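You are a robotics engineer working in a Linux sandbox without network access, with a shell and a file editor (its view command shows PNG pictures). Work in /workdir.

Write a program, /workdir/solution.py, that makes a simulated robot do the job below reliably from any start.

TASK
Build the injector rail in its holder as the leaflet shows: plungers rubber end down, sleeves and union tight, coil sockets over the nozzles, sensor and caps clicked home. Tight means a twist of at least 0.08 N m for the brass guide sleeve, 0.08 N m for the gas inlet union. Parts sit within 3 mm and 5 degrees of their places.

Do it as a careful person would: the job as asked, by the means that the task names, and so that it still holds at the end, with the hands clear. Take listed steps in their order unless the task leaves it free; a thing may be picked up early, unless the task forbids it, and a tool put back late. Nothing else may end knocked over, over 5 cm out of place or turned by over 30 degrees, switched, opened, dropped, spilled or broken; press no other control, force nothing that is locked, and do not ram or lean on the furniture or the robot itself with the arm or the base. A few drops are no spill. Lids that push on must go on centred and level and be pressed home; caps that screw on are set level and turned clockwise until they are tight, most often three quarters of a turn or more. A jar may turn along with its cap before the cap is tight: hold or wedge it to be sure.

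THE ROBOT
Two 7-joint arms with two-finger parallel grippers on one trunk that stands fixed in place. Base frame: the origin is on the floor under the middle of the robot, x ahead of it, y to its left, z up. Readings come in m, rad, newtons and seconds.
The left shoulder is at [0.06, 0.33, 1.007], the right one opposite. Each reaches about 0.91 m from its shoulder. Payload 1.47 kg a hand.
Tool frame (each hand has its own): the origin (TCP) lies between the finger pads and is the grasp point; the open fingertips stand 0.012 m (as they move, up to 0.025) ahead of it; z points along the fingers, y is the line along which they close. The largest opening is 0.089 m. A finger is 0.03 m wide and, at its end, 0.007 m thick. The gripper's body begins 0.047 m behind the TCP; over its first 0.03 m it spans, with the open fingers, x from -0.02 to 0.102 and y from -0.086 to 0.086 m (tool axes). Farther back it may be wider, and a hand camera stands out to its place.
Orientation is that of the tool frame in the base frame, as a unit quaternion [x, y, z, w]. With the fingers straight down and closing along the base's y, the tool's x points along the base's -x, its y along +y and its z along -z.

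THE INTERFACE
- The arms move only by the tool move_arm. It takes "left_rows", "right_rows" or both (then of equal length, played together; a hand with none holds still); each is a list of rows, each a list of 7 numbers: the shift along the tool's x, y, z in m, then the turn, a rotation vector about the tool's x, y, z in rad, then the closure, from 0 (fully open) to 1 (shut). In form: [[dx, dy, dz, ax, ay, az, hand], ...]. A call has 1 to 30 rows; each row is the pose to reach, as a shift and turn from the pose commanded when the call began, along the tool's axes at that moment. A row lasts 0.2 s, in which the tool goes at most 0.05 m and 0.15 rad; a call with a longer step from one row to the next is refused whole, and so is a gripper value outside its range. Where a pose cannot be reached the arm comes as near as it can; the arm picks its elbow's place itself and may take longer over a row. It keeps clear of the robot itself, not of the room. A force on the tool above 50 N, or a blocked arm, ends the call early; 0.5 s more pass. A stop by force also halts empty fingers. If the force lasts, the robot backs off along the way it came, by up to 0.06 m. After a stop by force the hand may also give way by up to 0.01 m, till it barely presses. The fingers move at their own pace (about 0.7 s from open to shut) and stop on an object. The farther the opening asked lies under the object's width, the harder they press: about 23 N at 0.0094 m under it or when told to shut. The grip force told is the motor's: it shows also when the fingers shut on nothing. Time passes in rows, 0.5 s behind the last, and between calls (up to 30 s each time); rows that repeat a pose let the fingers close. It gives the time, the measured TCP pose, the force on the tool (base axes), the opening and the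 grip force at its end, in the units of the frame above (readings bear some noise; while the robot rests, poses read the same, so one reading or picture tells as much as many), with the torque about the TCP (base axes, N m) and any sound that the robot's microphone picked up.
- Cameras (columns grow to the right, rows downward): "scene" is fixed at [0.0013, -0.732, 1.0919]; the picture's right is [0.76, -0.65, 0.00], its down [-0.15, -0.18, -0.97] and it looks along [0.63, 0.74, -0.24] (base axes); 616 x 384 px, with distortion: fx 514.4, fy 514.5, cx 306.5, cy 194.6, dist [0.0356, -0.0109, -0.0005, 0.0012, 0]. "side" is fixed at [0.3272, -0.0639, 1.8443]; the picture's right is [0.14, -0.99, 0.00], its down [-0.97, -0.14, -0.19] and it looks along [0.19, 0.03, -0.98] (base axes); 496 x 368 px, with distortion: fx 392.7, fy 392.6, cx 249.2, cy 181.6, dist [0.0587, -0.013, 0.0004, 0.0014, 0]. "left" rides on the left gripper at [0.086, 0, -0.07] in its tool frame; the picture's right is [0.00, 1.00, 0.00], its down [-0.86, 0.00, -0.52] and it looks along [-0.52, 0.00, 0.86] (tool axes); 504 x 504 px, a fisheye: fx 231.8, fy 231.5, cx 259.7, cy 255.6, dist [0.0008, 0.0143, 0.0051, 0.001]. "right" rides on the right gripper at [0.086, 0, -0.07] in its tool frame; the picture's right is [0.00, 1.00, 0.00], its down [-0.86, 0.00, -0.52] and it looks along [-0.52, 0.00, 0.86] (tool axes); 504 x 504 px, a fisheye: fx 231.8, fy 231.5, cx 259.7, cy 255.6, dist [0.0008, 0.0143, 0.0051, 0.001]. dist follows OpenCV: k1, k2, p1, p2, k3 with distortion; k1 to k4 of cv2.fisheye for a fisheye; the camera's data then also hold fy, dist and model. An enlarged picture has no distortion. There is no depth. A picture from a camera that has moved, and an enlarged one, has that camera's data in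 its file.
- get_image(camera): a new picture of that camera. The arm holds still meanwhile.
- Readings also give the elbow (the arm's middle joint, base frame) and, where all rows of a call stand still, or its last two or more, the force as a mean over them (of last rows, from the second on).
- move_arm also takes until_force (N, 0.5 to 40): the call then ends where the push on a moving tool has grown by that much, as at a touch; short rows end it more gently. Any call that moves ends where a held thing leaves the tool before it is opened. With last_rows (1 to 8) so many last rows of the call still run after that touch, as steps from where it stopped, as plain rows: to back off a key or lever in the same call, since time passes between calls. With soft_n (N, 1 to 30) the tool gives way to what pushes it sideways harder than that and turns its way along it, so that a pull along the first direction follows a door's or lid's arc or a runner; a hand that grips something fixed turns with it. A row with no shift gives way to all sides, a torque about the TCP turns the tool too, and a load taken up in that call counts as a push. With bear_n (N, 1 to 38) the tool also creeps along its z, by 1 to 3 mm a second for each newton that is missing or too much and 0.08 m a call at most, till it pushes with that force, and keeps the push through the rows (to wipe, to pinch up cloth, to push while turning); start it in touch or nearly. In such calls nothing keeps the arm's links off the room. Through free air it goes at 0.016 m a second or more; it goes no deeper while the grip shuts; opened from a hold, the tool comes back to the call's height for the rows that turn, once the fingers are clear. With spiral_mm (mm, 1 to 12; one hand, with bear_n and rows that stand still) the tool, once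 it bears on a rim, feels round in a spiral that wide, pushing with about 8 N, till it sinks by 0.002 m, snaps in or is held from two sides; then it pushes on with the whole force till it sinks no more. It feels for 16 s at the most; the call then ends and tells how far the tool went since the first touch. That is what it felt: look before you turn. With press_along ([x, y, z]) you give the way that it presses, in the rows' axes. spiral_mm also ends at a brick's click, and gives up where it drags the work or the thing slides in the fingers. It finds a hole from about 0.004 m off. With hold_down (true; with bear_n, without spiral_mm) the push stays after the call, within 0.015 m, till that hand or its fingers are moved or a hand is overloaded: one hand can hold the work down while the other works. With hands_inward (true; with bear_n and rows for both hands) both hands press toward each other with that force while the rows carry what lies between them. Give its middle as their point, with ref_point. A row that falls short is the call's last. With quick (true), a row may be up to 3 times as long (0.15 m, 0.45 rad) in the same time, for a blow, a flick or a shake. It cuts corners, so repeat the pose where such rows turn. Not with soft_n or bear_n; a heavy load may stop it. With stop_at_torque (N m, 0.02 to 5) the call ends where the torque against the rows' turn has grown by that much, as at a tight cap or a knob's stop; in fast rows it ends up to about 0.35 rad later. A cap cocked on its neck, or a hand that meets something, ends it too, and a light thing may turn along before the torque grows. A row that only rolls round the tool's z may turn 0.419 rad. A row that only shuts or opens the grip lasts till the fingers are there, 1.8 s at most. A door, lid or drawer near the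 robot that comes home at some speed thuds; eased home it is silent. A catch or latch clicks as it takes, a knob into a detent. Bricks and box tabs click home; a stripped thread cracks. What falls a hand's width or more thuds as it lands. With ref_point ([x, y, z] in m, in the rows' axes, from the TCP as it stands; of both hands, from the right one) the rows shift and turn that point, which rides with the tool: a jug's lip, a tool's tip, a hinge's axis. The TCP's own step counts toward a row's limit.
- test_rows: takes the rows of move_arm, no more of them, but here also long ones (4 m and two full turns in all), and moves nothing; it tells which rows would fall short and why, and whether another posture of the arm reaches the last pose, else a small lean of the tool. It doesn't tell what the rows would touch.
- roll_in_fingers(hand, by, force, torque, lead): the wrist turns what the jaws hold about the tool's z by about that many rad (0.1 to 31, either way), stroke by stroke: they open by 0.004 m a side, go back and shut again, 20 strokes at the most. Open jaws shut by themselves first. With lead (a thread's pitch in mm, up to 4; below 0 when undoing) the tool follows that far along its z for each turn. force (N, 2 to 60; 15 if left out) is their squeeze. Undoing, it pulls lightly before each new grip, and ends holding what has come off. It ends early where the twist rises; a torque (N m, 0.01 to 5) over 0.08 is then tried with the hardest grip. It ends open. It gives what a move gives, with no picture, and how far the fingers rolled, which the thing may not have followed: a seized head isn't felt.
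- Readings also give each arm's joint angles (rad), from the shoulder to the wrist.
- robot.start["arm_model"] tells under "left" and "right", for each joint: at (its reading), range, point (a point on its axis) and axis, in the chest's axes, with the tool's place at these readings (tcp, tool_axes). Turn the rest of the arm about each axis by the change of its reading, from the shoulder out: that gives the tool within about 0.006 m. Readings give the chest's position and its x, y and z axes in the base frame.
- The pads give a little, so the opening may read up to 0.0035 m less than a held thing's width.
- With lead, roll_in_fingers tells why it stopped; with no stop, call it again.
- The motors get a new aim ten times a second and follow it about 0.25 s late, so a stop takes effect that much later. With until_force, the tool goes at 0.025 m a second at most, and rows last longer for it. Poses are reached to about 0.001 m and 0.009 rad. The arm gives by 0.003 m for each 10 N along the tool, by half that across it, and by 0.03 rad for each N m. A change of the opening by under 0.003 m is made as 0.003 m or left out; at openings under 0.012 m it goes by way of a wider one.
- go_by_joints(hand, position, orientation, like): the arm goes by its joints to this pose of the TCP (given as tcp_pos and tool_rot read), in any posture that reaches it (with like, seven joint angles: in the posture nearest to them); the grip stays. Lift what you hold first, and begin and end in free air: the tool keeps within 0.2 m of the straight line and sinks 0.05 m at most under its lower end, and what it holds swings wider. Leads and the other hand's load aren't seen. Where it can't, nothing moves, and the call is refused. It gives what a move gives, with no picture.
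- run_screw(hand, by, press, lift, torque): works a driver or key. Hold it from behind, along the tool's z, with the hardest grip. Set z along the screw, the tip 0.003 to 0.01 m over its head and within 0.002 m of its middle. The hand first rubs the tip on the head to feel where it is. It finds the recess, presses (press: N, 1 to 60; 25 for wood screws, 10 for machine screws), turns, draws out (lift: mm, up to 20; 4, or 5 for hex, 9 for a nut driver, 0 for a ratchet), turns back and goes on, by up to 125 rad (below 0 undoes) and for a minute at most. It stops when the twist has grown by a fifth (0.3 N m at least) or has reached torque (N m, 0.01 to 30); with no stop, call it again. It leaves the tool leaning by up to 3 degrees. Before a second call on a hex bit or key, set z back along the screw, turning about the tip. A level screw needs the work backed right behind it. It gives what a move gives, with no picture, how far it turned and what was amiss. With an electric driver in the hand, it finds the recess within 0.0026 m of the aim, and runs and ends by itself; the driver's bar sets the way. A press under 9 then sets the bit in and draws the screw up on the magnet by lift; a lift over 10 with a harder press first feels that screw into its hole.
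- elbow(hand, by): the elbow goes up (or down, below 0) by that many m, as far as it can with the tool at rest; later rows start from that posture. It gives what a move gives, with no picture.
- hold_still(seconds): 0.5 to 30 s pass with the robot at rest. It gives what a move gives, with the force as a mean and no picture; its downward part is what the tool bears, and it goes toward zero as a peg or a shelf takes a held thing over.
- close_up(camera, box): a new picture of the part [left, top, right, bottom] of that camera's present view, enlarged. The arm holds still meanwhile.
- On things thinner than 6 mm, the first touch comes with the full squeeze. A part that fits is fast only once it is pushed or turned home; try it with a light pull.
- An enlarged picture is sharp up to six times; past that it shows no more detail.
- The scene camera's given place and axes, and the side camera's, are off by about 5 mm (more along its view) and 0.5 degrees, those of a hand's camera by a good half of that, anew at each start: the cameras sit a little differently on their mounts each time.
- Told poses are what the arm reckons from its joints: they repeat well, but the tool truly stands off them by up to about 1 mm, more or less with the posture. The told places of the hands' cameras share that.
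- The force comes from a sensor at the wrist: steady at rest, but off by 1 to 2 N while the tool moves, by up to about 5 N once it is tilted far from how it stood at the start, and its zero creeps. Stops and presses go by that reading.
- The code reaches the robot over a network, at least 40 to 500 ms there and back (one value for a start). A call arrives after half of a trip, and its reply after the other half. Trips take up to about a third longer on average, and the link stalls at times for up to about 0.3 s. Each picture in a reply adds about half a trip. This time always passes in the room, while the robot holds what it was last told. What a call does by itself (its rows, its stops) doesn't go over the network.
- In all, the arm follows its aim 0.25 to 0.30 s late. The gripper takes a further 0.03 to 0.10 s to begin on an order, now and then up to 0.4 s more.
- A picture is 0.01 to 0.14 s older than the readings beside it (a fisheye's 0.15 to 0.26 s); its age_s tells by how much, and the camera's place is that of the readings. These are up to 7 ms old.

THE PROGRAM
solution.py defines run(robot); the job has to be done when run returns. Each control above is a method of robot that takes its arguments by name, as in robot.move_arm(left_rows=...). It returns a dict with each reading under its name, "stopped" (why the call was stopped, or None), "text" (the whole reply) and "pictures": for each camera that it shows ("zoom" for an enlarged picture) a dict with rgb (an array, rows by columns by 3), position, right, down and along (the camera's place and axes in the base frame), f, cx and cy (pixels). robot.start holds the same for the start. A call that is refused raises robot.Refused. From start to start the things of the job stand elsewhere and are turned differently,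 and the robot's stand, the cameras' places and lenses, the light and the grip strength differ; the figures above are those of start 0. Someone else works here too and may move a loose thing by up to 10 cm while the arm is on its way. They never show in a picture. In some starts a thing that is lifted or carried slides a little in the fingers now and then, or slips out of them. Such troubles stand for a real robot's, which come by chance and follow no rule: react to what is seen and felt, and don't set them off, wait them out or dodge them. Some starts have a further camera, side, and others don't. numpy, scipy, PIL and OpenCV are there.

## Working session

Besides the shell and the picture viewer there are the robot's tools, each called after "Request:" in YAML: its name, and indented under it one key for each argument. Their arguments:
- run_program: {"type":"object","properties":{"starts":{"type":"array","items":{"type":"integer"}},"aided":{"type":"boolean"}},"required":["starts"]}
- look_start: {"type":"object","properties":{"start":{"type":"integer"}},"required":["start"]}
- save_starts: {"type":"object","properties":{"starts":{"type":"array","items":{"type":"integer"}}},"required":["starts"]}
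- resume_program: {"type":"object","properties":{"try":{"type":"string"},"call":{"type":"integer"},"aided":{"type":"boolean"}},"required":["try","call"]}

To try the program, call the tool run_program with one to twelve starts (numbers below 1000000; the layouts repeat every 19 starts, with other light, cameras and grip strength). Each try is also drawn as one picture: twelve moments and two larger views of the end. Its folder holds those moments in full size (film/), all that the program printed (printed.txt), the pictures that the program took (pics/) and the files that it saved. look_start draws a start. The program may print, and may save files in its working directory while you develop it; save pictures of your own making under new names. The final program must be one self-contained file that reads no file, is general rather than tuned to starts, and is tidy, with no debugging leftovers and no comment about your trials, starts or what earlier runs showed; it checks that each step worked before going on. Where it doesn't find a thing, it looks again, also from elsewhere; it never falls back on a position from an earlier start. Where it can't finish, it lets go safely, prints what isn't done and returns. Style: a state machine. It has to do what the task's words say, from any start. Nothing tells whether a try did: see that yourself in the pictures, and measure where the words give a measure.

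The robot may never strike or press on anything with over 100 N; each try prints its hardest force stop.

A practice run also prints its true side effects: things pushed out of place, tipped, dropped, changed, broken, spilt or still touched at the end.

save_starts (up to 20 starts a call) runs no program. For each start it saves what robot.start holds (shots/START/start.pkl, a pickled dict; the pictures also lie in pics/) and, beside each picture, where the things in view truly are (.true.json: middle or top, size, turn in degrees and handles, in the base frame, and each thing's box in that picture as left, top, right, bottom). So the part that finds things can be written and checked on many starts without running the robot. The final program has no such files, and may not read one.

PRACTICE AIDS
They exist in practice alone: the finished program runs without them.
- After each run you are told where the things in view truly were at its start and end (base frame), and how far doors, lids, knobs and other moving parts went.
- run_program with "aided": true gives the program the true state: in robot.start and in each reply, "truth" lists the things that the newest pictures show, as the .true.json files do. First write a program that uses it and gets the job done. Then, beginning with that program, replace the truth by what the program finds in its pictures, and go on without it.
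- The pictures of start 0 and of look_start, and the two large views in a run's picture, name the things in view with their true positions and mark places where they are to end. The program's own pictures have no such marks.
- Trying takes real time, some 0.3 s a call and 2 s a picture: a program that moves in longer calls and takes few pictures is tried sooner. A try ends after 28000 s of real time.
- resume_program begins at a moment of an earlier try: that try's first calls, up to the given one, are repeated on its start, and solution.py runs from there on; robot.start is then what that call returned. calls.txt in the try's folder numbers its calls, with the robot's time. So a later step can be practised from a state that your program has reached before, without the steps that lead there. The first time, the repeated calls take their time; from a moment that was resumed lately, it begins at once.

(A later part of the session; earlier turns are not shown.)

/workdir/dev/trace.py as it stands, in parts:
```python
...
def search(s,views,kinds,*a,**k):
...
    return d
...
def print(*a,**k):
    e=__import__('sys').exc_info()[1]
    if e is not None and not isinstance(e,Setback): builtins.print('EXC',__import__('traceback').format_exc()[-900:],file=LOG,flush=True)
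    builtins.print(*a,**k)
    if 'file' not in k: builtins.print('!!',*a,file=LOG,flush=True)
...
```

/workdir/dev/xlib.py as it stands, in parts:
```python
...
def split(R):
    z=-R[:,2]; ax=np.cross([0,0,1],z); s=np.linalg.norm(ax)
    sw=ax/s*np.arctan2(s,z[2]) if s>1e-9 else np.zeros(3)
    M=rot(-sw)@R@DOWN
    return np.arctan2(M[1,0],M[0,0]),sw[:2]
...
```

```bash
cd /workdir; cat dev/tr.sh dev/ctx.sh dev/chaos2.py dev/lib.py dev/t11.py; cat runs/031_start38/printed.txt | tail -30; ls runs/031_start38 | head -30
```

```text
#!/bin/bash
# tr.sh run from to : trace between two call numbers
awk -v a=$2 -v b=$3 '/^[A-Z_]+ call/{c=$3} c>=a && c<=b' /workdir/runs/$1*/trace.txt | sed -E 's/ +/ /g; s/\[ /[/g; s/ real [0-9]+//' | cut -c1-${4:-230}
#!/bin/bash
# ctx.sh run [before] [after]: trace round each message
grep -B${2:-8} -A${3:-2} -E '^!! ([a-z_]+:|There|Not)' /workdir/runs/$1/trace.txt | sed -E 's/ +/ /g; s/\[ /[/g; s/ real [0-9]+//' | cut -c1-${4:-260}
MOST_SETBACKS=80
_follow=Hand.follow; RNG=[None]
def follow(s,corners,step,**o):
    j=JOB[0]
    if RNG[0] is None: RNG[0]=np.random.default_rng(int(abs(j.robot.start['left_tcp_pos'][0])*1e6)+j.robot.n+SEED)
    g=RNG[0]
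    if s.load and not o and j.state is State.ALIGN:
        poses=between(s.pose,corners,0.012); p=CHAOS.get(s.load.kind.name,0.25); seat=j.transfer.seat
        near=[i for i,q in enumerate(poses) if np.linalg.norm(((q@s.hold).p-seat.pose.p)[:2])<0.05 and i>2]
        if not near or g.random()>p: return _follow(s,corners,step,**o)
        poses=poses[:near[g.integers(len(near))]+1]
        while len(poses)>24: s.call('move_arm',**s.rows(poses[:20])); poses=poses[20:]
        dropped,s.load=s.load,None; rows=s.rows(poses)
        for r in rows[s.hand+'_rows'][-2:]: r[6]=closure_for(s.load_width+0.012)
        s.call('move_arm',**rows); dropped.pose=s.pose@s.hold; s.closure=closure_for(s.load_width+0.012)
        log('    CHAOS at',(seat.pose.inverse()@dropped.pose).p/MM)
        raise Slipped(dropped,'was dropped on purpose')
    return _follow(s,corners,step,**o)
Hand.follow=follow
import sys,os,glob,pickle,time,json
os.environ['OMP_NUM_THREADS']='1'; os.environ['OPENBLAS_NUM_THREADS']='1'
for f in sorted(glob.glob('/workdir/src/[a-y]_*.py')): exec(compile(open(f).read(),f,'exec'))
sys.path.insert(0,'/workdir/dev'); from mont import mont
np.set_printoptions(precision=2,suppress=True,linewidth=170)
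class FakeArm:
    def __init__(s,st,h): s.hand=h; s.bench=0.74; s.width=0.0888; s.st=st
    def told_pose(s): return Pose(s.st[s.hand+'_tcp_pos'],Rotation.from_quat(s.st[s.hand+'_tool_rot']).as_matrix())
def load(n,recal=False):
    st=pickle.load(open(f'/workdir/shots/{n}/start.pkl','rb')); L=pickle.load(open(f'/workdir/data/s{n}/log.pkl','rb'))
    es={h:Eye(FakeArm(st,h),st['pictures'][h]) for h in HANDS}; V=[View(p,es[p['hand']]) for p in L]
    fn=f'/workdir/data/s{n}/cal2.pkl'
    if recal or not os.path.exists(fn):
        for h in HANDS: es[h].calibrate([v for v in V if v.eye is es[h]])
        pickle.dump({h:(e.correction.p,e.correction.R,e.arm.bench,e.bench_tint) for h,e in es.items()},open(fn,'wb'))
    for h,(p,R,b,t) in pickle.load(open(fn,'rb')).items(): es[h].correction=Pose(p,R); es[h].arm.bench=b; es[h].bench_tint=t
    for v in V: v.forget('pose','tool')
    return V
def truth(n):
    T={}
    for f in glob.glob(f'/workdir/shots/{n}/pics/*.true.json'):
        for t in json.load(open(f))['things']: T[(t['name'],*t['centre'])]=t
    return list(T.values())
exec(open('/workdir/dev/pk.py').read())
exec(open('/workdir/dev/replay.py').read())
# force finds_anyhow on recorded search views
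exec(open('/workdir/dev/lib.py').read())
def views_at(run,ck,calls=None):
    R=Replay(run,ck); job=R.job; V=[]
    for c in calls or [c for c in sorted(R.pics) if c>ck][:3]:
        prev=max(k for k in R.replies if k<c and 'left_tcp_pos' in R.replies[k]); job.hands[0].readings.update(R.replies[prev])
        p=json.load(open(R.pics[c])); p['rgb']=cv2.imread(R.pics[c][:-4]+'png')[...,::-1].copy()
        h=min(job.hands,key=lambda h:np.linalg.norm(h.told_pose().p-p['position'])); V.append(View(p,h.eye))
    return job,V
if __name__=='__main__':
  for run in sys.argv[1:]:
    for l in open(glob.glob('/workdir/runs/'+run)[0]+'/trace.txt'):
        if l.startswith('SEARCH'):
            ck=int(l.split()[2]); job,V=views_at(run,ck); S=job.scene
            if not S.missing(): continue
            k=S.missing()[0]; S.explain(V); a=max(S.finds_at_rest(k,V),key=lambda f:f[0],default=None); t=time.time(); b=max(S.finds_anyhow(k,V),key=lambda f:f[0],default=None); t=time.time()-t
            f=lambda x:'%.2f %s %d'%(x[0],x[1].middle,np.degrees(x[1].tilt)) if x else None
            print(run,ck,k.name,f(a),'|',f(b),'t%.0f'%t,'d %.1f mm %.0f deg'%(np.linalg.norm(a[1].middle-b[1].middle)/MM,np.degrees(angle_between(a[1].pose.axis,b[1].pose.axis))) if a and b else '',flush=True)
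align: a rail was dropped on purpose
align: a plunger was dropped on purpose
align: a plunger was dropped on purpose
insert: the plunger B does not go in
align: a plunger was dropped on purpose
approach: a plunger is not where it was
align: a sleeve was dropped on purpose
align: a sleeve was dropped on purpose
verify: a union is not in its seat
There is no way to bring a union to its seat.
Not done: union, coil A, coil B, coil C, coil D, cap A, cap B, cap C, cap D
real 984 s, cpu 139 s
0066_approach_rail_0.jpg
0068_grasp_rail_1.jpg
0090_search_2.jpg
0090_search_3.jpg
0090_search_4.jpg
0100_search_5.jpg
0100_search_6.jpg
0100_search_7.jpg
0103_approach_rail_8.jpg
0105_grasp_rail_9.jpg
0116_align_rail_10.jpg
0116_align_rail_11.jpg
0119_align_rail_12.jpg
0119_align_rail_13.jpg
0121_insert_rail_14.jpg
0123_insert_rail_15.jpg
0127_verify_rail_16.jpg
0127_verify_rail_17.jpg
0130_approach_plunger_18.jpg
0132_grasp_plunger_19.jpg
0137_align_plunger_20.jpg
0139_align_plunger_21.jpg
0141_insert_plunger_22.jpg
0144_verify_plunger_23.jpg
0147_approach_plunger_24.jpg
0149_grasp_plunger_25.jpg
0165_search_26.jpg
0165_search_27.jpg
0165_search_28.jpg
0175_search_29.jpg
```

```bash
cd /workdir; tail -45 runs/031_start38/trace.txt | sed -E 's/ +/ /g; s/\[ /[/g; s/ real [0-9]+//' | cut -c1-220; ls runs/031_start38 | grep -E "union|search" | tail -14; tail -30 runs/031_start38/calls.log | cut -c1-250
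```

```text
 715 move_arm {'until_force': 4} TOUCH w12.8 [-1.1 0.1 0. ] 
 measure union share 0.63 n 1 first 0.63 d [-0.31 -0.31 -0.6 ] [0.4 0.05 0.46]
PLAN call 718 t 1555
APPROACH call 718 t 1555 union [0.48 -0.04 0.02] tilt 0 right jaws 0 lean 0 open 27.5 -> union
 measure union share 0.63 n 1 first 0.63 d [0.42 0.13 0.35] [-0.01 0. -0.03]
GRASP call 721 t 1559
 measure union share 0.71 n 1 first 0.71 d [-0.92 -0.19 0.13] [-0.01 0.01 0.06]
ALIGN call 725 t 1565
 measure union load share 0.68 n 12 first 0.68 d [-0.17 0.96 0.11] [0.04 0.31 0.1 ]
 work share 0.81 [-0.54 0.91 -0.12] [0. 0.01 -0.01]
 measure union load share 0.70 n 12 first 0.67 d [-1.2 0.15 2.09] [0.01 2.8 0.01]
 work share 0.85 [-0.03 0.02 -0.01] [-0. 0.01 -0.05]
 measure union load share 0.73 n 2 first 0.70 d [-2.14 -0.35 2.52] [-0.18 1.92 0.08]
 work share 0.84 [-0.02 -0.08 0.2 ] [-0. 0.01 -0.05]
 measure union load share 0.72 n 12 first 0.72 d [-0.07 0.36 0.6 ] [-0.07 0.16 0.11]
 work share 0.85 [-0.08 0. -0.22] [-0. 0.01 -0.03]
INSERT call 734 t 1575
 735 move_arm {'until_force': 5} w12.8 [0.7 0.4 2.5] [0.4 0.7 1.12] [0.17 0.12 -0. ]
 measure union load share 0.69 n 12 first 0.69 d [-0.28 -0.49 -0.14] [0.01 -0.54 -0.07]
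FASTEN call 736 t 1578
 737 roll_in_fingers {'by': 25.0, 'torque': 0.13, 'lead': 1.5} fingers rolled: 4.538 strokes: 2 stopped: the grip shut on nothing w0.0 [0.1 0.5 0.4] 
 738 move_arm {} w20.0 [0.3 0.5 0.5] 
 739 move_arm {} w20.0 [0.5 0.3 0.2] 
VERIFY call 739 t 1602
 work share 0.87 [0.26 0.31 -0.04] [-0. 0.01 0.02]
 measure union share 0.22 n 6 first 0.22 d [0. 0. 0.] [0. 0. 0.]
!! verify: a union is not in its seat
RECOVER call 740 t 1602
SEARCH call 742 t 1605
 found [('union', array([0.82, -0.04, 0.01]), 97)] doubts 
PLAN call 751 t 1620
APPROACH call 751 t 1620 cap [0.76 0.01 0.01] tilt 0 right jaws 0 lean 25 open 33.8 -> [0.48 -0.02 0. ]
 measure cap share 0.75 n 1 first 0.75 d [0.8 0.11 0.52] [-0.32 0. 0.7 ]
GRASP call 754 t 1628
 measure cap share 0.81 n 1 first 0.81 d [-0.36 -0.29 0.08] [-0.65 -0.01 1.41]
PUT_DOWN call 758 t 1634
 measure cap load share 0.85 n 1 first 0.85 d [-0.27 -0.11 0.09] [-0.03 -0.21 -0.02]
 762 move_arm {'until_force': 4} TOUCH w19.6 [-0.3 -0.3 0.3] 
 measure cap share 0.76 n 1 first 0.76 d [0.29 -0.7 0.34] [-0.62 0. 1.36]
PLAN call 765 t 1645
PLAN call 765 t 1645
!! There is no way to bring a union to its seat.
FINISH call 765 t 1645
!! Not done: union, coil A, coil B, coil C, coil D, cap A, cap B, cap C, cap D
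!! s, cpu 139 s
0709_grasp_union_178.jpg
0714_put_down_union_179.jpg
0718_put_down_union_180.jpg
0721_approach_union_181.jpg
0723_grasp_union_182.jpg
0728_align_union_183.jpg
0730_align_union_184.jpg
0732_align_union_185.jpg
0734_align_union_186.jpg
0736_insert_union_187.jpg
0740_verify_union_188.jpg
0751_search_189.jpg
0751_search_190.jpg
0751_search_191.jpg
726 test_rows {'right_rows': 3} | every row is in reach
727 move_arm {'right_rows': 11} | time: 1568.5 ; left_tcp_pos: [0.3004, 0.52, 1.0609] ; left_tool_rot: [-0.606, 0.795, -0.002, 0.001] ; left_wrist_force: [-1.6, -1.5, -0.1] ; left_mean force: [-1.65, -1.54, -0.08] ; left_wrist_torque: [0.21, -0.22, -
729 move_arm {'right_rows': 4} | time: 1570.8 ; left_tcp_pos: [0.3004, 0.52, 1.0609] ; left_tool_rot: [-0.606, 0.795, -0.002, 0.001] ; left_wrist_force: [-1.7, -1.5, -0.3] ; left_mean force: [-1.67, -1.6, -0.24] ; left_wrist_torque: [0.21, -0.25, -0.
731 move_arm {'right_rows': 4} | time: 1573.1 ; left_tcp_pos: [0.3004, 0.5199, 1.0609] ; left_tool_rot: [-0.606, 0.795, -0.002, 0.001] ; left_wrist_force: [-1.6, -1.8, -0.2] ; left_mean force: [-1.66, -1.71, -0.25] ; left_wrist_torque: [0.26, -0.23, 
733 move_arm {'right_rows': 4} | time: 1575.1 ; left_tcp_pos: [0.3003, 0.52, 1.0609] ; left_tool_rot: [-0.606, 0.795, -0.002, 0.001] ; left_wrist_force: [-1.6, -1.6, -0.3] ; left_mean force: [-1.68, -1.68, -0.29] ; left_wrist_torque: [0.23, -0.24, -0
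735 move_arm {'right_rows': 5, 'until_force': 5} | time: 1577.6 ; left_tcp_pos: [0.3003, 0.52, 1.0609] ; left_tool_rot: [-0.606, 0.795, -0.002, 0.001] ; left_wrist_force: [-1.8, -1.8, -0.3] ; left_mean force: [-1.76, -1.66, -0.26] ; left_wrist_torque
737 roll_in_fingers {'hand': 'right', 'by': 25.0, 'torque': 0.13, 'lead': 1.5} | time: 1598.7 ; left_tcp_pos: [0.3004, 0.52, 1.0609] ; left_tool_rot: [-0.606, 0.795, -0.002, 0.001] ; left_wrist_force: [-1.8, -1.8, -0.3] ; left_mean force: [-1.74, -1.
738 move_arm {'right_rows': 1} | time: 1599.8 ; left_tcp_pos: [0.3004, 0.52, 1.0609] ; left_tool_rot: [-0.606, 0.795, -0.002, 0.001] ; left_wrist_force: [-1.7, -1.7, -0.4] ; left_mean force: [-1.74, -1.78, -0.35] ; left_wrist_torque: [0.23, -0.25, 0.
739 move_arm {'right_rows': 5} | time: 1601.6 ; left_tcp_pos: [0.3004, 0.52, 1.0609] ; left_tool_rot: [-0.606, 0.795, -0.002, 0.001] ; left_wrist_force: [-1.8, -1.8, -0.4] ; left_mean force: [-1.72, -1.79, -0.36] ; left_wrist_torque: [0.25, -0.26, -0
741 move_arm {'right_rows': 3} | time: 1603.5 ; left_tcp_pos: [0.3004, 0.52, 1.0609] ; left_tool_rot: [-0.606, 0.795, -0.002, 0.001] ; left_wrist_force: [-1.8, -1.8, -0.3] ; left_mean force: [-1.73, -1.77, -0.32] ; left_wrist_torque: [0.24, -0.25, -0
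742 move_arm {'right_rows': 5, 'until_force': 8} | time: 1605.3 ; left_tcp_pos: [0.3004, 0.52, 1.0609] ; left_tool_rot: [-0.606, 0.795, -0.002, 0.001] ; left_wrist_force: [-1.6, -1.7, -0.3] ; left_mean force: [-1.7, -1.75, -0.34] ; left_wrist_torque:
743 test_rows {'right_rows': 4} | every row is in reach
744 move_arm {'right_rows': 18} | time: 1610.5 ; left_tcp_pos: [0.3004, 0.52, 1.0609] ; left_tool_rot: [-0.606, 0.795, -0.002, 0.001] ; left_wrist_force: [-1.6, -1.5, -0.4] ; left_mean force: [-1.55, -1.58, -0.38] ; left_wrist_torque: [0.22, -0.24, -
746 test_rows {'right_rows': 4} | every row is in reach
747 move_arm {'right_rows': 16} | time: 1615.0 ; left_tcp_pos: [0.3004, 0.52, 1.0609] ; left_tool_rot: [-0.606, 0.795, -0.002, 0.001] ; left_wrist_force: [-1.8, -1.5, -0.4] ; left_mean force: [-1.73, -1.5, -0.38] ; left_wrist_torque: [0.22, -0.26, -0
749 test_rows {'right_rows': 4} | every row is in reach
750 move_arm {'right_rows': 16} | time: 1619.5 ; left_tcp_pos: [0.3003, 0.52, 1.0609] ; left_tool_rot: [-0.606, 0.795, -0.002, 0.001] ; left_wrist_force: [-1.7, -1.5, -0.5] ; left_mean force: [-1.76, -1.57, -0.43] ; left_wrist_torque: [0.21, -0.25, -
752 test_rows {'right_rows': 5} | every row is in reach
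753 move_arm {'right_rows': 19} | time: 1627.5 ; left_tcp_pos: [0.3004, 0.52, 1.0609] ; left_tool_rot: [-0.606, 0.795, -0.002, 0.001] ; left_wrist_force: [-1.7, -1.7, -0.5] ; left_mean force: [-1.66, -1.73, -0.49] ; left_wrist_torque: [0.23, -0.24, -
755 move_arm {'right_rows': 10, 'until_force': 6} | time: 1630.7 ; left_tcp_pos: [0.3004, 0.52, 1.0609] ; left_tool_rot: [-0.606, 0.795, -0.002, 0.001] ; left_wrist_force: [-1.7, -1.7, -0.5] ; left_mean force: [-1.72, -1.68, -0.49] ; left_wrist_torqu
757 move_arm {'right_rows': 1} | time: 1632.1 ; left_tcp_pos: [0.3004, 0.52, 1.0609] ; left_tool_rot: [-0.606, 0.795, -0.002, 0.001] ; left_wrist_force: [-1.8, -1.7, -0.5] ; left_mean force: [-1.76, -1.68, -0.52] ; left_wrist_torque: [0.24, -0.26, -0
758 move_arm {'right_rows': 5} | time: 1633.9 ; left_tcp_pos: [0.3004, 0.52, 1.0609] ; left_tool_rot: [-0.606, 0.795, -0.002, 0.001] ; left_wrist_force: [-1.8, -1.7, -0.5] ; left_mean force: [-1.79, -1.7, -0.55] ; left_wrist_torque: [0.24, -0.26, 0.0
759 test_rows {'right_rows': 3} | every row is in reach
760 move_arm {'right_rows': 19} | time: 1638.8 ; left_tcp_pos: [0.3004, 0.52, 1.0609] ; left_tool_rot: [-0.606, 0.795, -0.002, 0.001] ; left_wrist_force: [-1.8, -1.9, -0.5] ; left_mean force: [-1.75, -1.81, -0.53] ; left_wrist_torque: [0.26, -0.26, -
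762 move_arm {'right_rows': 12, 'until_force': 4} | time: 1642.1 ; left_tcp_pos: [0.3004, 0.52, 1.0609] ; left_tool_rot: [-0.606, 0.795, -0.002, 0.001] ; left_wrist_force: [-1.8, -1.8, -0.6] ; left_mean force: [-1.81, -1.84, -0.53] ; left_wrist_torqu
763 move_arm {'right_rows': 1} | time: 1643.2 ; left_tcp_pos: [0.3004, 0.52, 1.0609] ; left_tool_rot: [-0.606, 0.795, -0.002, 0.001] ; left_wrist_force: [-1.8, -1.9, -0.5] ; left_mean force: [-1.75, -1.86, -0.53] ; left_wrist_torque: [0.26, -0.26, -0
764 move_arm {'right_rows': 5} | time: 1645.0 ; left_tcp_pos: [0.3004, 0.52, 1.0609] ; left_tool_rot: [-0.606, 0.795, -0.002, 0.001] ; left_wrist_force: [-1.7, -1.8, -0.5] ; left_mean force: [-1.74, -1.87, -0.55] ; left_wrist_torque: [0.26, -0.25, 0.
766 test_rows {'right_rows': 6} | every row is in reach
767 move_arm {'right_rows': 24} | time: 1653.0 ; left_tcp_pos: [0.3004, 0.5199, 1.0609] ; left_tool_rot: [-0.606, 0.795, -0.002, 0.001] ; left_wrist_force: [-1.7, -1.9, -0.5] ; left_mean force: [-1.65, -1.85, -0.44] ; left_wrist_torque: [0.27, -0.25,
768 go_by_joints {'hand': 'right', 'position': [np.float64(0.3), np.float64(-0.52), np.float64(1.0595688526794746)], 'orientation': [np.float64(0.6051864057360395), np.float64(0.7960837985490558), np.float64(0.0), np.float64(0.0)], 'like': [-0.669382
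```

```bash
cd /workdir; cat dev/pic.py; python dev/pic.py 3 520 031_start38:728,730,732,734,736,740:o && echo ok; grep -A0 "^737" runs/031_start38/calls.log | tr ';' '\n' | grep -v left_ | cut -c1-200
```

```text
# pic.py cols size run:call[:raw] ...  -> montage; raw picture of that call, or the overlay jpgs with 'o'
import sys,glob,os,cv2,numpy as np
sys.path.insert(0,'/workdir/dev'); from mont import mont
ims=[]
for a in sys.argv[3:]:
    run,calls,*o=a.split(':'); d=glob.glob('/workdir/runs/'+run)[0]
    cs=[int(l.split()[0]) for l in open(d+'/calls.txt') if l.strip().endswith('close_up')]
    pics=sorted(glob.glob(d+'/pics/*_zoom.png'),key=lambda f:int(os.path.basename(f).split('_')[0])); P=dict(zip(cs[::-1],pics[::-1]))
    for c in calls.split(','):
        for f in (sorted(glob.glob(d+'/%04d_*.jpg'%int(c))) if o else [P[int(c)]]):
            im=cv2.imread(f)[...,::-1]
            if not o: im=(255*(im/255.)**0.7).astype(np.uint8)
            im=np.ascontiguousarray(im); cv2.putText(im,run[4:]+' '+c,(5,20),0,0.6,(255,255,0),2); ims.append(im)
mont(ims,int(sys.argv[1]),size=int(sys.argv[2]))
ok
737 roll_in_fingers {'hand': 'right', 'by': 25.0, 'torque': 0.13, 'lead': 1.5} | time: 1598.7 
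 right_tcp_pos: [0.6797, -0.0482, 0.8222] 
 right_tool_rot: [0.932, 0.359, 0.009, 0.043] 
 right_wrist_force: [0.1, 0.5, 0.4] 
 right_mean force: [0.16, 0.63, 0.44] 
 right_wrist_torque: [-0.07, 0.03, 0.01] 
 right_width: 0.0 
 right_finger_force: 22.8 
 right_joint angles: [0.307, 0.908, 0.248, 1.131, -0.312, 1.127, -0.138] 
 right_elbow: [0.3058, -0.239, 1.1471] 
 chest position: [-0.0, -0.0001, 1.0071] 
 chest axes: [[1.0, 0.0, 0.0], [0.0, 1.0, 0.0], [0.0, 0.0, 1.0]] 
 fingers rolled: 4.538 
 strokes: 2 
 stopped: the grip shut on nothing
```

View /workdir/pics/t.png

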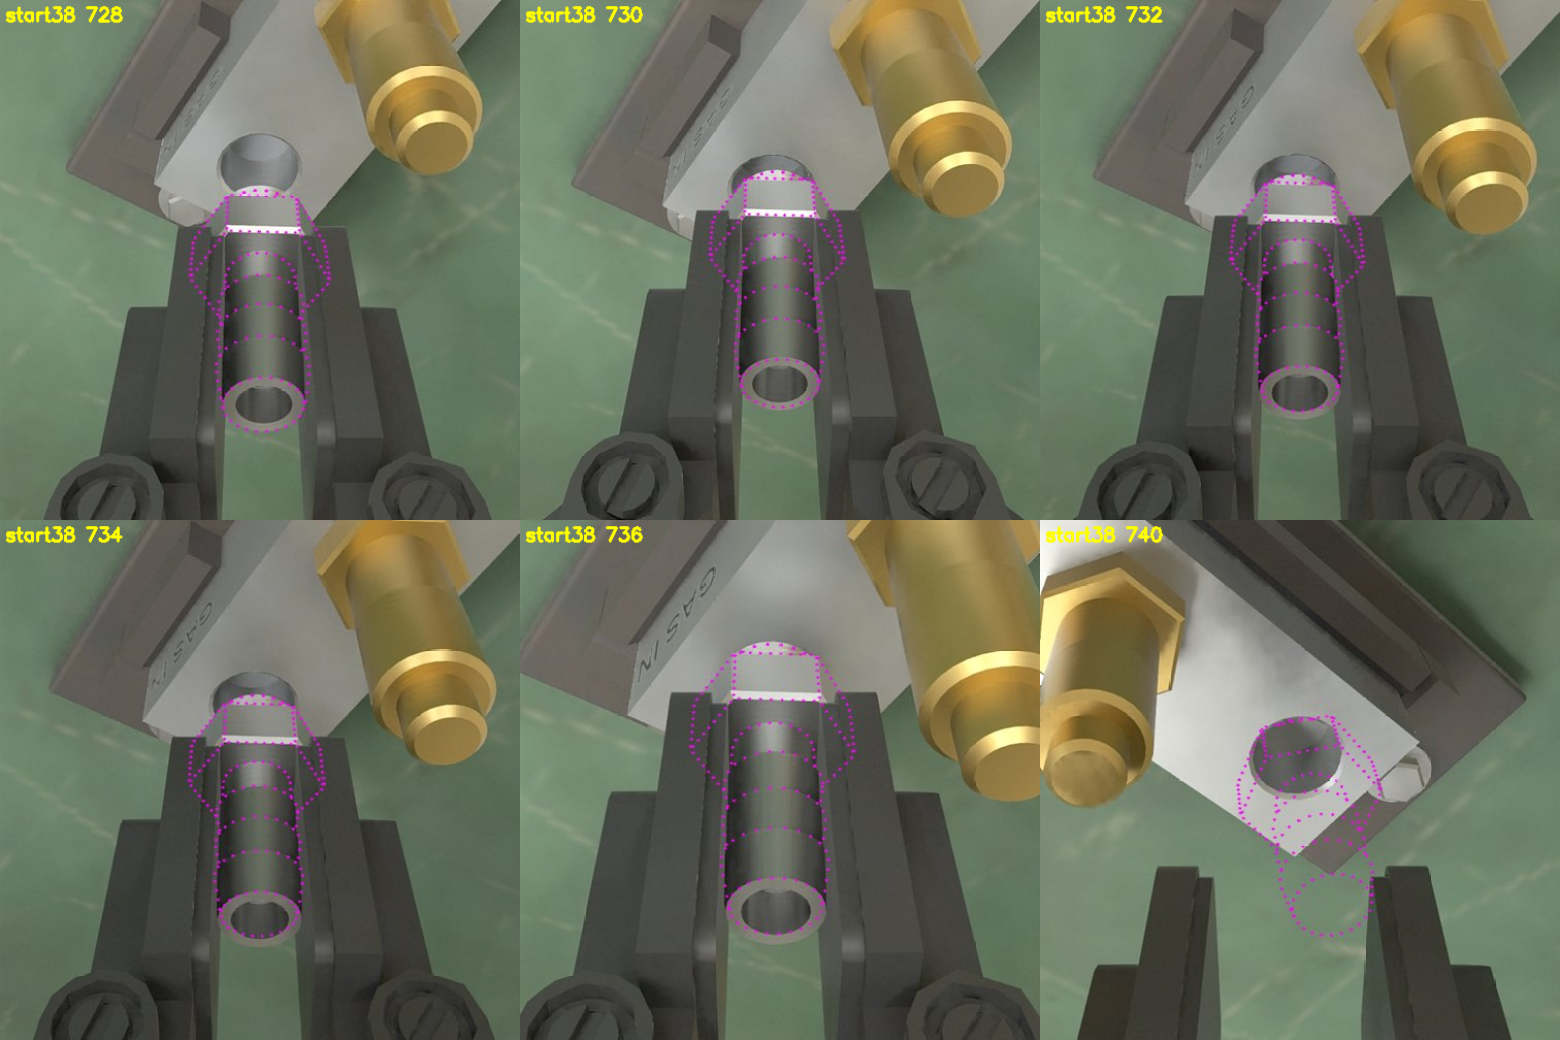

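```bash
cd /workdir; cat dev/trace.py; cat dev/replay.py; cat > /tmp/s.py <<'E'
import glob,re,collections,numpy as np
S=collections.defaultdict(list)
for f in sorted(glob.glob('/workdir/runs/03[01]_*/trace.txt')):
    st=None
    for l in open(f):
        m=re.match(r'([A-Z_]+) call (\d+)',l)
        if m: st,c=m.group(1),m.group(2)
        m=re.search(r'measure (\w+) load share ([\d.]+) n (\d+) first ([\d.]+) d \[(.*?)\] \[(.*?)\]',l)
        if m:
            d=np.array(m.group(5).split(),float); r=np.array(m.group(6).split(),float)
            S[m.group(1)].append((f.split('/')[3],st,c,float(m.group(2)),float(m.group(4)),d,r))
np.set_printoptions(precision=1,suppress=True)
for k,v in S.items():
    D=np.array([np.r_[x[5],x[6]] for x in v if x[1]!='PUT_DOWN']); print(k,len(D),'mean',D.mean(0),'sd',D.std(0),'share',np.percentile([x[3] for x in v],[5,50]))
    for x in v:
        if x[1]!='PUT_DOWN' and (np.linalg.norm(x[5])>2 or np.linalg.norm(x[6])>2): print('    ',*x)
E
python /tmp/s.py
```

```text
LOG=open('trace.txt','a'); NSHOT=[0]; JOB=[None]; LAST=[]
def log(*a): print(*a,file=LOG,flush=True)
def show(p): return '%s %s'%(p.p/MM,np.degrees(turn_vector(p.R)))
_fit=fit_edges
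def fit_edges(thing,views,*a,**k):
    r=_fit(thing,views,*a,**k); LAST.append(r); return r
def shot(views,things,name):
    for v in views[:3]:
        cv2.imwrite('%04d_%s_%s.jpg'%(JOB[0].robot.n,name,NSHOT[0]),cv2.cvtColor(draw(v,things),cv2.COLOR_RGB2BGR),[1,85]); NSHOT[0]+=1
_measure=Hand.measure
def measure(s,thing,views,*a,**k):
    LAST.clear(); old=Thing(thing.kind,thing.pose); r=_measure(s,thing,views,*a,**k); best=max(LAST,key=lambda x:x[1])
    log('    measure',thing.kind.name,'load' if thing is s.load else '','share %.2f'%best[1],'n',len(LAST),'first %.2f'%LAST[0][1],'d',(thing.middle-old.middle)@s.pose.R/MM,np.degrees(turn_vector(thing.pose.R@old.pose.R.T))@s.pose.R)
    shot(views,[best[0]],JOB[0].state.name.lower()+'_'+thing.kind.name); return r
Hand.measure=measure
_work=Hand.measure_work
def measure_work(s,views):
    LAST.clear(); H=s.scene.all(HOLDER)[0]; old=H.pose; r=_work(s,views); log('    work share %.2f'%LAST[0][1],show(old.inverse()@H.pose))
    if not r: shot(views,s.scene.built() or [H],'workfail')
    return r
Hand.measure_work=measure_work
_call=Hand.call
def call(s,control,**a):
    try: return _call(s,control,**a)
    finally:
        r=s.readings; j=JOB[0]; t=said(r).split('] ',1)[-1] if 'joints allow' in said(r) else said(r)
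        t=re.sub(r'stopped in row \d+ \(\w+ hand\): the force on the tool changed.*tool got','TOUCH',re.sub(r'\w+ joints allow.*?\]','',t))
        seat=j.transfer.seat if j.transfer else None
        if len(t.strip())>16 or 'TOUCH' in t or 'heard' in t or j.state in(State.INSERT,State.FASTEN):
            log('    ',j.robot.n,control,{k:v for k,v in a.items() if not k.endswith('rows') and k!='hand'},t[:260],'w%.1f'%(s.width/MM),s.reading('wrist_force'),show(seat.pose_for(s.load).inverse()@s.load.pose) if seat and s.load else '')
Hand.call=call
_search=Scene.search
def search(s,views,kinds,*a,**k):
    n=len(s.things); d=_search(s,views,kinds,*a,**k)
    if JOB[0] and JOB[0].state is State.SEARCH: log('    found',[(t.kind.name,t.middle,round(np.degrees(t.tilt))) for t in s.things[n:]],'doubts',d[:2] if s.missing() else ''); shot(views,s.things[n:],'search')
    return d
_anyhow=Scene.finds_anyhow
def anyhow(s,kind,views):
    r=_anyhow(s,kind,views)
    if r: b=max(r,key=lambda f:f[0]); log('    anyhow %.2f'%b[0],b[1].middle,round(np.degrees(b[1].tilt)))
    return r
Scene.finds_anyhow=anyhow
_seats=Scene.search_seats
def seats(s,views):
    n=len(s.things); _seats(s,views)
    if len(s.things)>n: log('    found in seat',[(t.kind.name,t.middle,round(np.degrees(t.tilt))) for t in s.things[n:]]); shot(views,s.things[n:],'inseat')
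Scene.search_seats=seats
Scene.search=search
_forget=Scene.forget_moved
def forget(s,views):
    old=list(s.things); _forget(s,views)
    if len(old)>len(s.things): log('    forgot',[(t.kind.name,t.middle) for t in old if t not in s.things])
Scene.forget_moved=forget
_can=Arm.can_follow
def can(s,c):
    r=s.robot.test_rows(**s.rows(c))['text']
    if 'every row' not in r: log('    test_rows',len(c),r[:150],s.reading('joint angles'))
    return 'every row' in r
Arm.can_follow=can
import re,builtins
def print(*a,**k):
    e=__import__('sys').exc_info()[1]
    if e is not None and not isinstance(e,Setback): builtins.print('EXC',__import__('traceback').format_exc()[-900:],file=LOG,flush=True)
    builtins.print(*a,**k)
    if 'file' not in k: builtins.print('!!',*a,file=LOG,flush=True)
def run(robot):
    t0=time.time()
    if 'arm_model' in robot.start and robot.start['time']==0 or not RESUME: job=Job(Counting(robot))
    else:
        job=undump(RESUME,Counting(robot,int(RESUME.split('ck')[-1][:-4]))); job.hands[0].readings.update(robot.start)
    JOB[0]=job
    if 'HACK' in globals(): HACK(job)
    while job.state is not State.DONE:
        if job.state in(State.PLAN,State.SEARCH,State.ALIGN,State.INSERT,State.RECOVER): dump(job,'ck%d.pkl'%job.robot.n)
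        tr=job.transfer
        log(job.state.name,'call',job.robot.n,'t %.0f real %.0f'%(job.hand.readings['time'],time.time()-t0),*([tr.thing.kind.name,tr.thing.middle,'tilt %.0f'%np.degrees(tr.thing.tilt),tr.grip.hand.hand,'jaws',tr.grip.jaws,'lean %.0f'%np.degrees(tr.grip.lean)+(' skew %.1f'%tr.grip.skew if tr.grip.skew else ''),'open %.1f'%(tr.grip.opening/MM),'->',tr.seat.name if tr.seat else tr.goal.p] if job.state is State.APPROACH else []))
        job.advance()
        if job.setbacks>DEV_MOST or STOP(job): print('dev stop'); break
    print('real %.0f s, cpu %.0f s'%(time.time()-t0,time.process_time()))
# offline replay of a run: R=Replay('runs/021_start0',334); job=R.job
import re,ast
class Replay:
    class Refused(Exception): pass
    def __init__(s,run,n):
        s.run=run=glob.glob('/workdir/runs/%s*'%run)[0]; s.n=n; s.replies={}
        for l in open(run+'/calls.log'):
            k=int(l.split()[0]); t=l.split(' | ',1)[1]; d={'text':t.replace(' ; ','\n'),'stopped':None,'pictures':{}}
            for part in t.split(' ; '):
                if ': ' in part:
                    a,b=part.strip().split(': ',1)
                    if a.startswith('stopped'): d['stopped']=b
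                    elif a=='heard': d[a]=b
                    else:
                        try: d[a]=ast.literal_eval(b)
                        except Exception: pass
            s.replies[k]=d
        calls=[int(l.split()[0]) for l in open(run+'/calls.txt') if l.strip().endswith('close_up')]
        pics=sorted(glob.glob(run+'/pics/*_zoom.json'),key=lambda f:int(os.path.basename(f).split('_')[0]))
        s.pics=dict(zip(calls[::-1],pics[::-1]))
        s.job=undump(run+'/ck%d.pkl'%n,s)
    def __getattr__(s,name):
        def f(**k):
            s.n+=1
            if name=='close_up':
                p=json.load(open(s.pics[s.n])); p['rgb']=cv2.imread(s.pics[s.n][:-4]+'png')[...,::-1].copy(); return {'pictures':{'zoom':p}}
            return s.replies[s.n]
        return f
rail 74 mean [-0.   0.1  0.1  0.  -0.1  0. ] sd [0.5 0.3 0.6 0.1 1.2 0.2] share [0.7 0.8]
     030_start28 INSERT 82 0.72 0.72 [ 0.   0.4 -0.3] [ 0.1 -2.4  0.1]
     030_start33 INSERT 81 0.81 0.81 [ 0.   0.1 -0.8] [ 0.1 -3.2  0.1]
     030_start33 INSERT 81 0.81 0.81 [-0.  -0.1  0.4] [0.1 3.1 0. ]
     030_start34 ALIGN 69 0.74 0.74 [ 2.8 -0.2  4.2] [ 0.3 -0.  -0.1]
     030_start34 INSERT 82 0.77 0.77 [-0.1  0.3 -0.4] [-0.1 -2.2  0.1]
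     030_start36 INSERT 82 0.73 0.73 [-0.4  0.1 -0.3] [-0.  -2.7 -0.1]
     031_start38 INSERT 119 0.75 0.75 [-0.1 -0.1 -0.2] [-0.  -2.9  0. ]
     031_start38 INSERT 119 0.73 0.62 [0.  0.2 0.8] [-0.   2.7 -0.1]
     031_start41 INSERT 340 0.79 0.79 [-0.4  0.1 -0.7] [-0.1 -2.1 -0.1]
     031_start41 INSERT 340 0.78 0.78 [-0.3  0.3 -0.3] [-0.1  2.   0.1]
     031_start45 INSERT 227 0.76 0.76 [-0.5  0.1 -0.3] [ 0.1 -2.9 -0.1]
     031_start45 INSERT 227 0.76 0.76 [ 0.7 -0.1  0.1] [-0.2  2.5 -0.1]
     031_start56 INSERT 81 0.76 0.76 [-0.1 -0.1  0. ] [ 0.1 -3.1  0.1]
     031_start56 INSERT 81 0.75 0.75 [ 0.1 -0.2  0.1] [ 0.1  2.2 -0. ]
plunger 263 mean [ 0.1  0.1 -0.3  0.1 -0.2  0. ] sd [0.3 0.2 0.5 0.2 0.8 0. ] share [0.8 0.9]
     030_start28 INSERT 106 0.85 0.85 [-0.4  0.1 -2.1] [ 0.  -0.9  0. ]
     030_start28 INSERT 175 0.8 0.8 [-0.7 -0.3 -2.7] [-0.2 -0.7 -0. ]
     030_start30 INSERT 103 0.89 0.89 [-0.7 -0.1 -2.1] [-0.   0.8  0. ]
     030_start33 INSERT 104 0.9 0.9 [-0.7  0.2 -2.9] [ 0.  -0.4 -0. ]
     030_start35 INSERT 138 0.82 0.82 [-0.3 -0.2 -0.2] [-0.3  3.6  0. ]
     030_start35 INSERT 227 0.9 0.9 [-0.9 -0.  -3.1] [-0.  -0.1 -0. ]
     031_start38 ALIGN 224 0.67 0.53 [ 0.5  0.4 -1.9] [-0.1 -6.7 -0. ]
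     031_start38 ALIGN 224 0.72 0.61 [-1.5  0.1  0. ] [ 0.1 -8.2  0. ]
     031_start38 ALIGN 224 0.74 0.68 [ 2.5  0.1 -2.9] [ 0.1 -0.3  0.1]
     031_start45 INSERT 330 0.93 0.93 [-0.8 -0.1 -2.9] [-0.1 -0.6 -0. ]
     031_start48 INSERT 102 0.89 0.89 [ 0.1  0.1 -1.8] [-0.  -3.3 -0. ]
sleeve 193 mean [ 0.1  0.1 -0.1  0.1  0.  -0. ] sd [0.2 0.2 0.3 0.3 0.3 0.1] share [0.8 0.8]
sensor 55 mean [ 0.1  0.1 -0.1  0.  -0.1 -0. ] sd [0.2 0.2 0.2 0.1 0.3 0. ] share [0.8 0.8]
union 49 mean [-0.2  0.1  0.3  0.   0.5  0. ] sd [0.6 0.3 0.9 0.1 1.2 0.1] share [0.6 0.7]
     030_start23 ALIGN 504 0.7 0.68 [-2.2  0.2  3.8] [-0.1  3.4  0.1]
     030_start28 ALIGN 403 0.66 0.66 [-0.1  0.1  0.9] [0.  3.4 0. ]
     030_start33 INSERT 458 0.76 0.76 [-1.1 -0.  -0.7] [ 0.1 -4.1 -0.1]
     030_start36 ALIGN 394 0.7 0.67 [ 1.1  0.7 -2. ] [-0.1 -1.7  0.1]
     030_start36 ALIGN 394 0.66 0.66 [ 0.3 -0.1  1. ] [-0.2  2.6  0.1]
     031_start38 ALIGN 725 0.7 0.67 [-1.2  0.1  2.1] [0.  2.8 0. ]
     031_start38 ALIGN 725 0.73 0.7 [-2.1 -0.3  2.5] [-0.2  1.9  0.1]
     031_start48 INSERT 607 0.68 0.68 [ 0.  -0.3  0.6] [-0.   2.2 -0.1]
coil 156 mean [ 0.1  0.1 -0.1  0.   0.3 -0. ] sd [0.5 0.3 0.4 0.1 0.9 0.1] share [0.7 0.7]
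     030_start20 ALIGN 504 0.68 0.68 [0.6 0.5 0.4] [0.  2.2 0.2]
     030_start23 ALIGN 616 0.86 0.86 [-0.6 -0.5  0.9] [-0.1 -3.3 -0. ]
     030_start23 ALIGN 637 0.73 0.73 [ 1.2  0.7 -0.1] [ 0.1  2.8 -0. ]
     030_start24 ALIGN 486 0.72 0.71 [ 0.8 -0.3 -0.3] [-0.1  2.1 -0. ]
     030_start32 ALIGN 429 0.72 0.72 [ 0.7  0.4 -1. ] [0.  2.2 0.1]
     030_start33 ALIGN 595 0.76 0.71 [ 2.7  0.2 -1.5] [-0.   2.9  0.1]
     030_start36 ALIGN 467 0.7 0.69 [ 0.7  0.4 -0.5] [0.1 2.5 0.1]
cap 168 mean [-0.1  0.1  0.  -0.  -0.6 -0. ] sd [0.3 0.2 0.3 0.  1.3 0. ] share [0.7 0.8]
     030_start23 INSERT 661 0.83 0.83 [ 0.6 -0.1 -0.8] [-0.  -3.5 -0. ]
     030_start28 INSERT 566 0.74 0.74 [ 0.4 -0.1 -0.2] [-0.1 -5.8 -0. ]
     030_start33 INSERT 620 0.78 0.66 [-0.5  0.1  0.3] [-0.1 -6.2 -0. ]
     030_start34 INSERT 583 0.77 0.66 [ 0.1 -0.2 -0. ] [-0.  -8.4 -0. ]
     030_start34 INSERT 604 0.68 0.66 [-1.3  0.  -0.5] [ 0.  -9.1  0. ]
     030_start36 INSERT 491 0.71 0.71 [ 0.4  0.2 -1. ] [ 0.  -3.8 -0. ]
     030_start36 INSERT 511 0.75 0.72 [-0.7 -0.1  0.4] [-0.  -8.1  0. ]
```

```bash
cd /workdir; grep -n "union" runs/031_start38/trace.txt | head -12 | cut -c1-200; ls runs/031_start38/*union*; python dev/pic.py 3 620 031_start38:707,709,736 031_start38:707,709,723:o && echo ok
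```

```text
432:APPROACH call 685 t 1496 real 907 union [ 0.75 -0.17  0.01] tilt 97 right jaws 1 lean 20 open 27.5 -> [ 0.47 -0.02  0.01]
433:    measure union  share 0.62 n 1 first 0.62 d [ 1.24 -0.15  0.85] [ 0.22 -0.02 -0.6 ]
435:    measure union  share 0.64 n 1 first 0.64 d [-0.47 -0.2   0.07] [-0.02 -0.03  0.06]
437:    measure union load share 0.75 n 9 first 0.71 d [-0.31 -0.57 -1.47] [-0.14 -6.56  0.15]
439:    measure union  share 0.63 n 1 first 0.63 d [ 1.23 -0.13  1.  ] [ 0.02 -0.02 -0.04]
441:APPROACH call 703 t 1528 real 923 union [ 0.48 -0.04  0.01] tilt 97 right jaws 2 lean 55 open 27.5 -> [ 0.48 -0.04  0.  ]
442:    measure union  share 0.69 n 1 first 0.69 d [-0.16  0.61  0.34] [-0.05  0.02  0.04]
444:    measure union  share 0.76 n 1 first 0.76 d [-0.26 -0.14 -0.06] [ 0.09  0.01 -0.06]
446:    measure union load share 0.74 n 1 first 0.74 d [0.43 0.13 0.72] [ 0.24 -0.32 -0.27]
448:    measure union  share 0.63 n 1 first 0.63 d [-0.31 -0.31 -0.6 ] [0.4  0.05 0.46]
450:APPROACH call 718 t 1555 real 934 union [ 0.48 -0.04  0.02] tilt 0 right jaws 0 lean 0 open 27.5 -> union
451:    measure union  share 0.63 n 1 first 0.63 d [0.42 0.13 0.35] [-0.01  0.   -0.03]
runs/031_start38/0692_approach_union_173.jpg
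runs/031_start38/0694_grasp_union_174.jpg
runs/031_start38/0699_put_down_union_175.jpg
runs/031_start38/0703_put_down_union_176.jpg
runs/031_start38/0707_approach_union_177.jpg
runs/031_start38/0709_grasp_union_178.jpg
runs/031_start38/0714_put_down_union_179.jpg
runs/031_start38/0718_put_down_union_180.jpg
runs/031_start38/0721_approach_union_181.jpg
runs/031_start38/0723_grasp_union_182.jpg
runs/031_start38/0728_align_union_183.jpg
runs/031_start38/0730_align_union_184.jpg
runs/031_start38/0732_align_union_185.jpg
runs/031_start38/0734_align_union_186.jpg
runs/031_start38/0736_insert_union_187.jpg
runs/031_start38/0740_verify_union_188.jpg
ok
```

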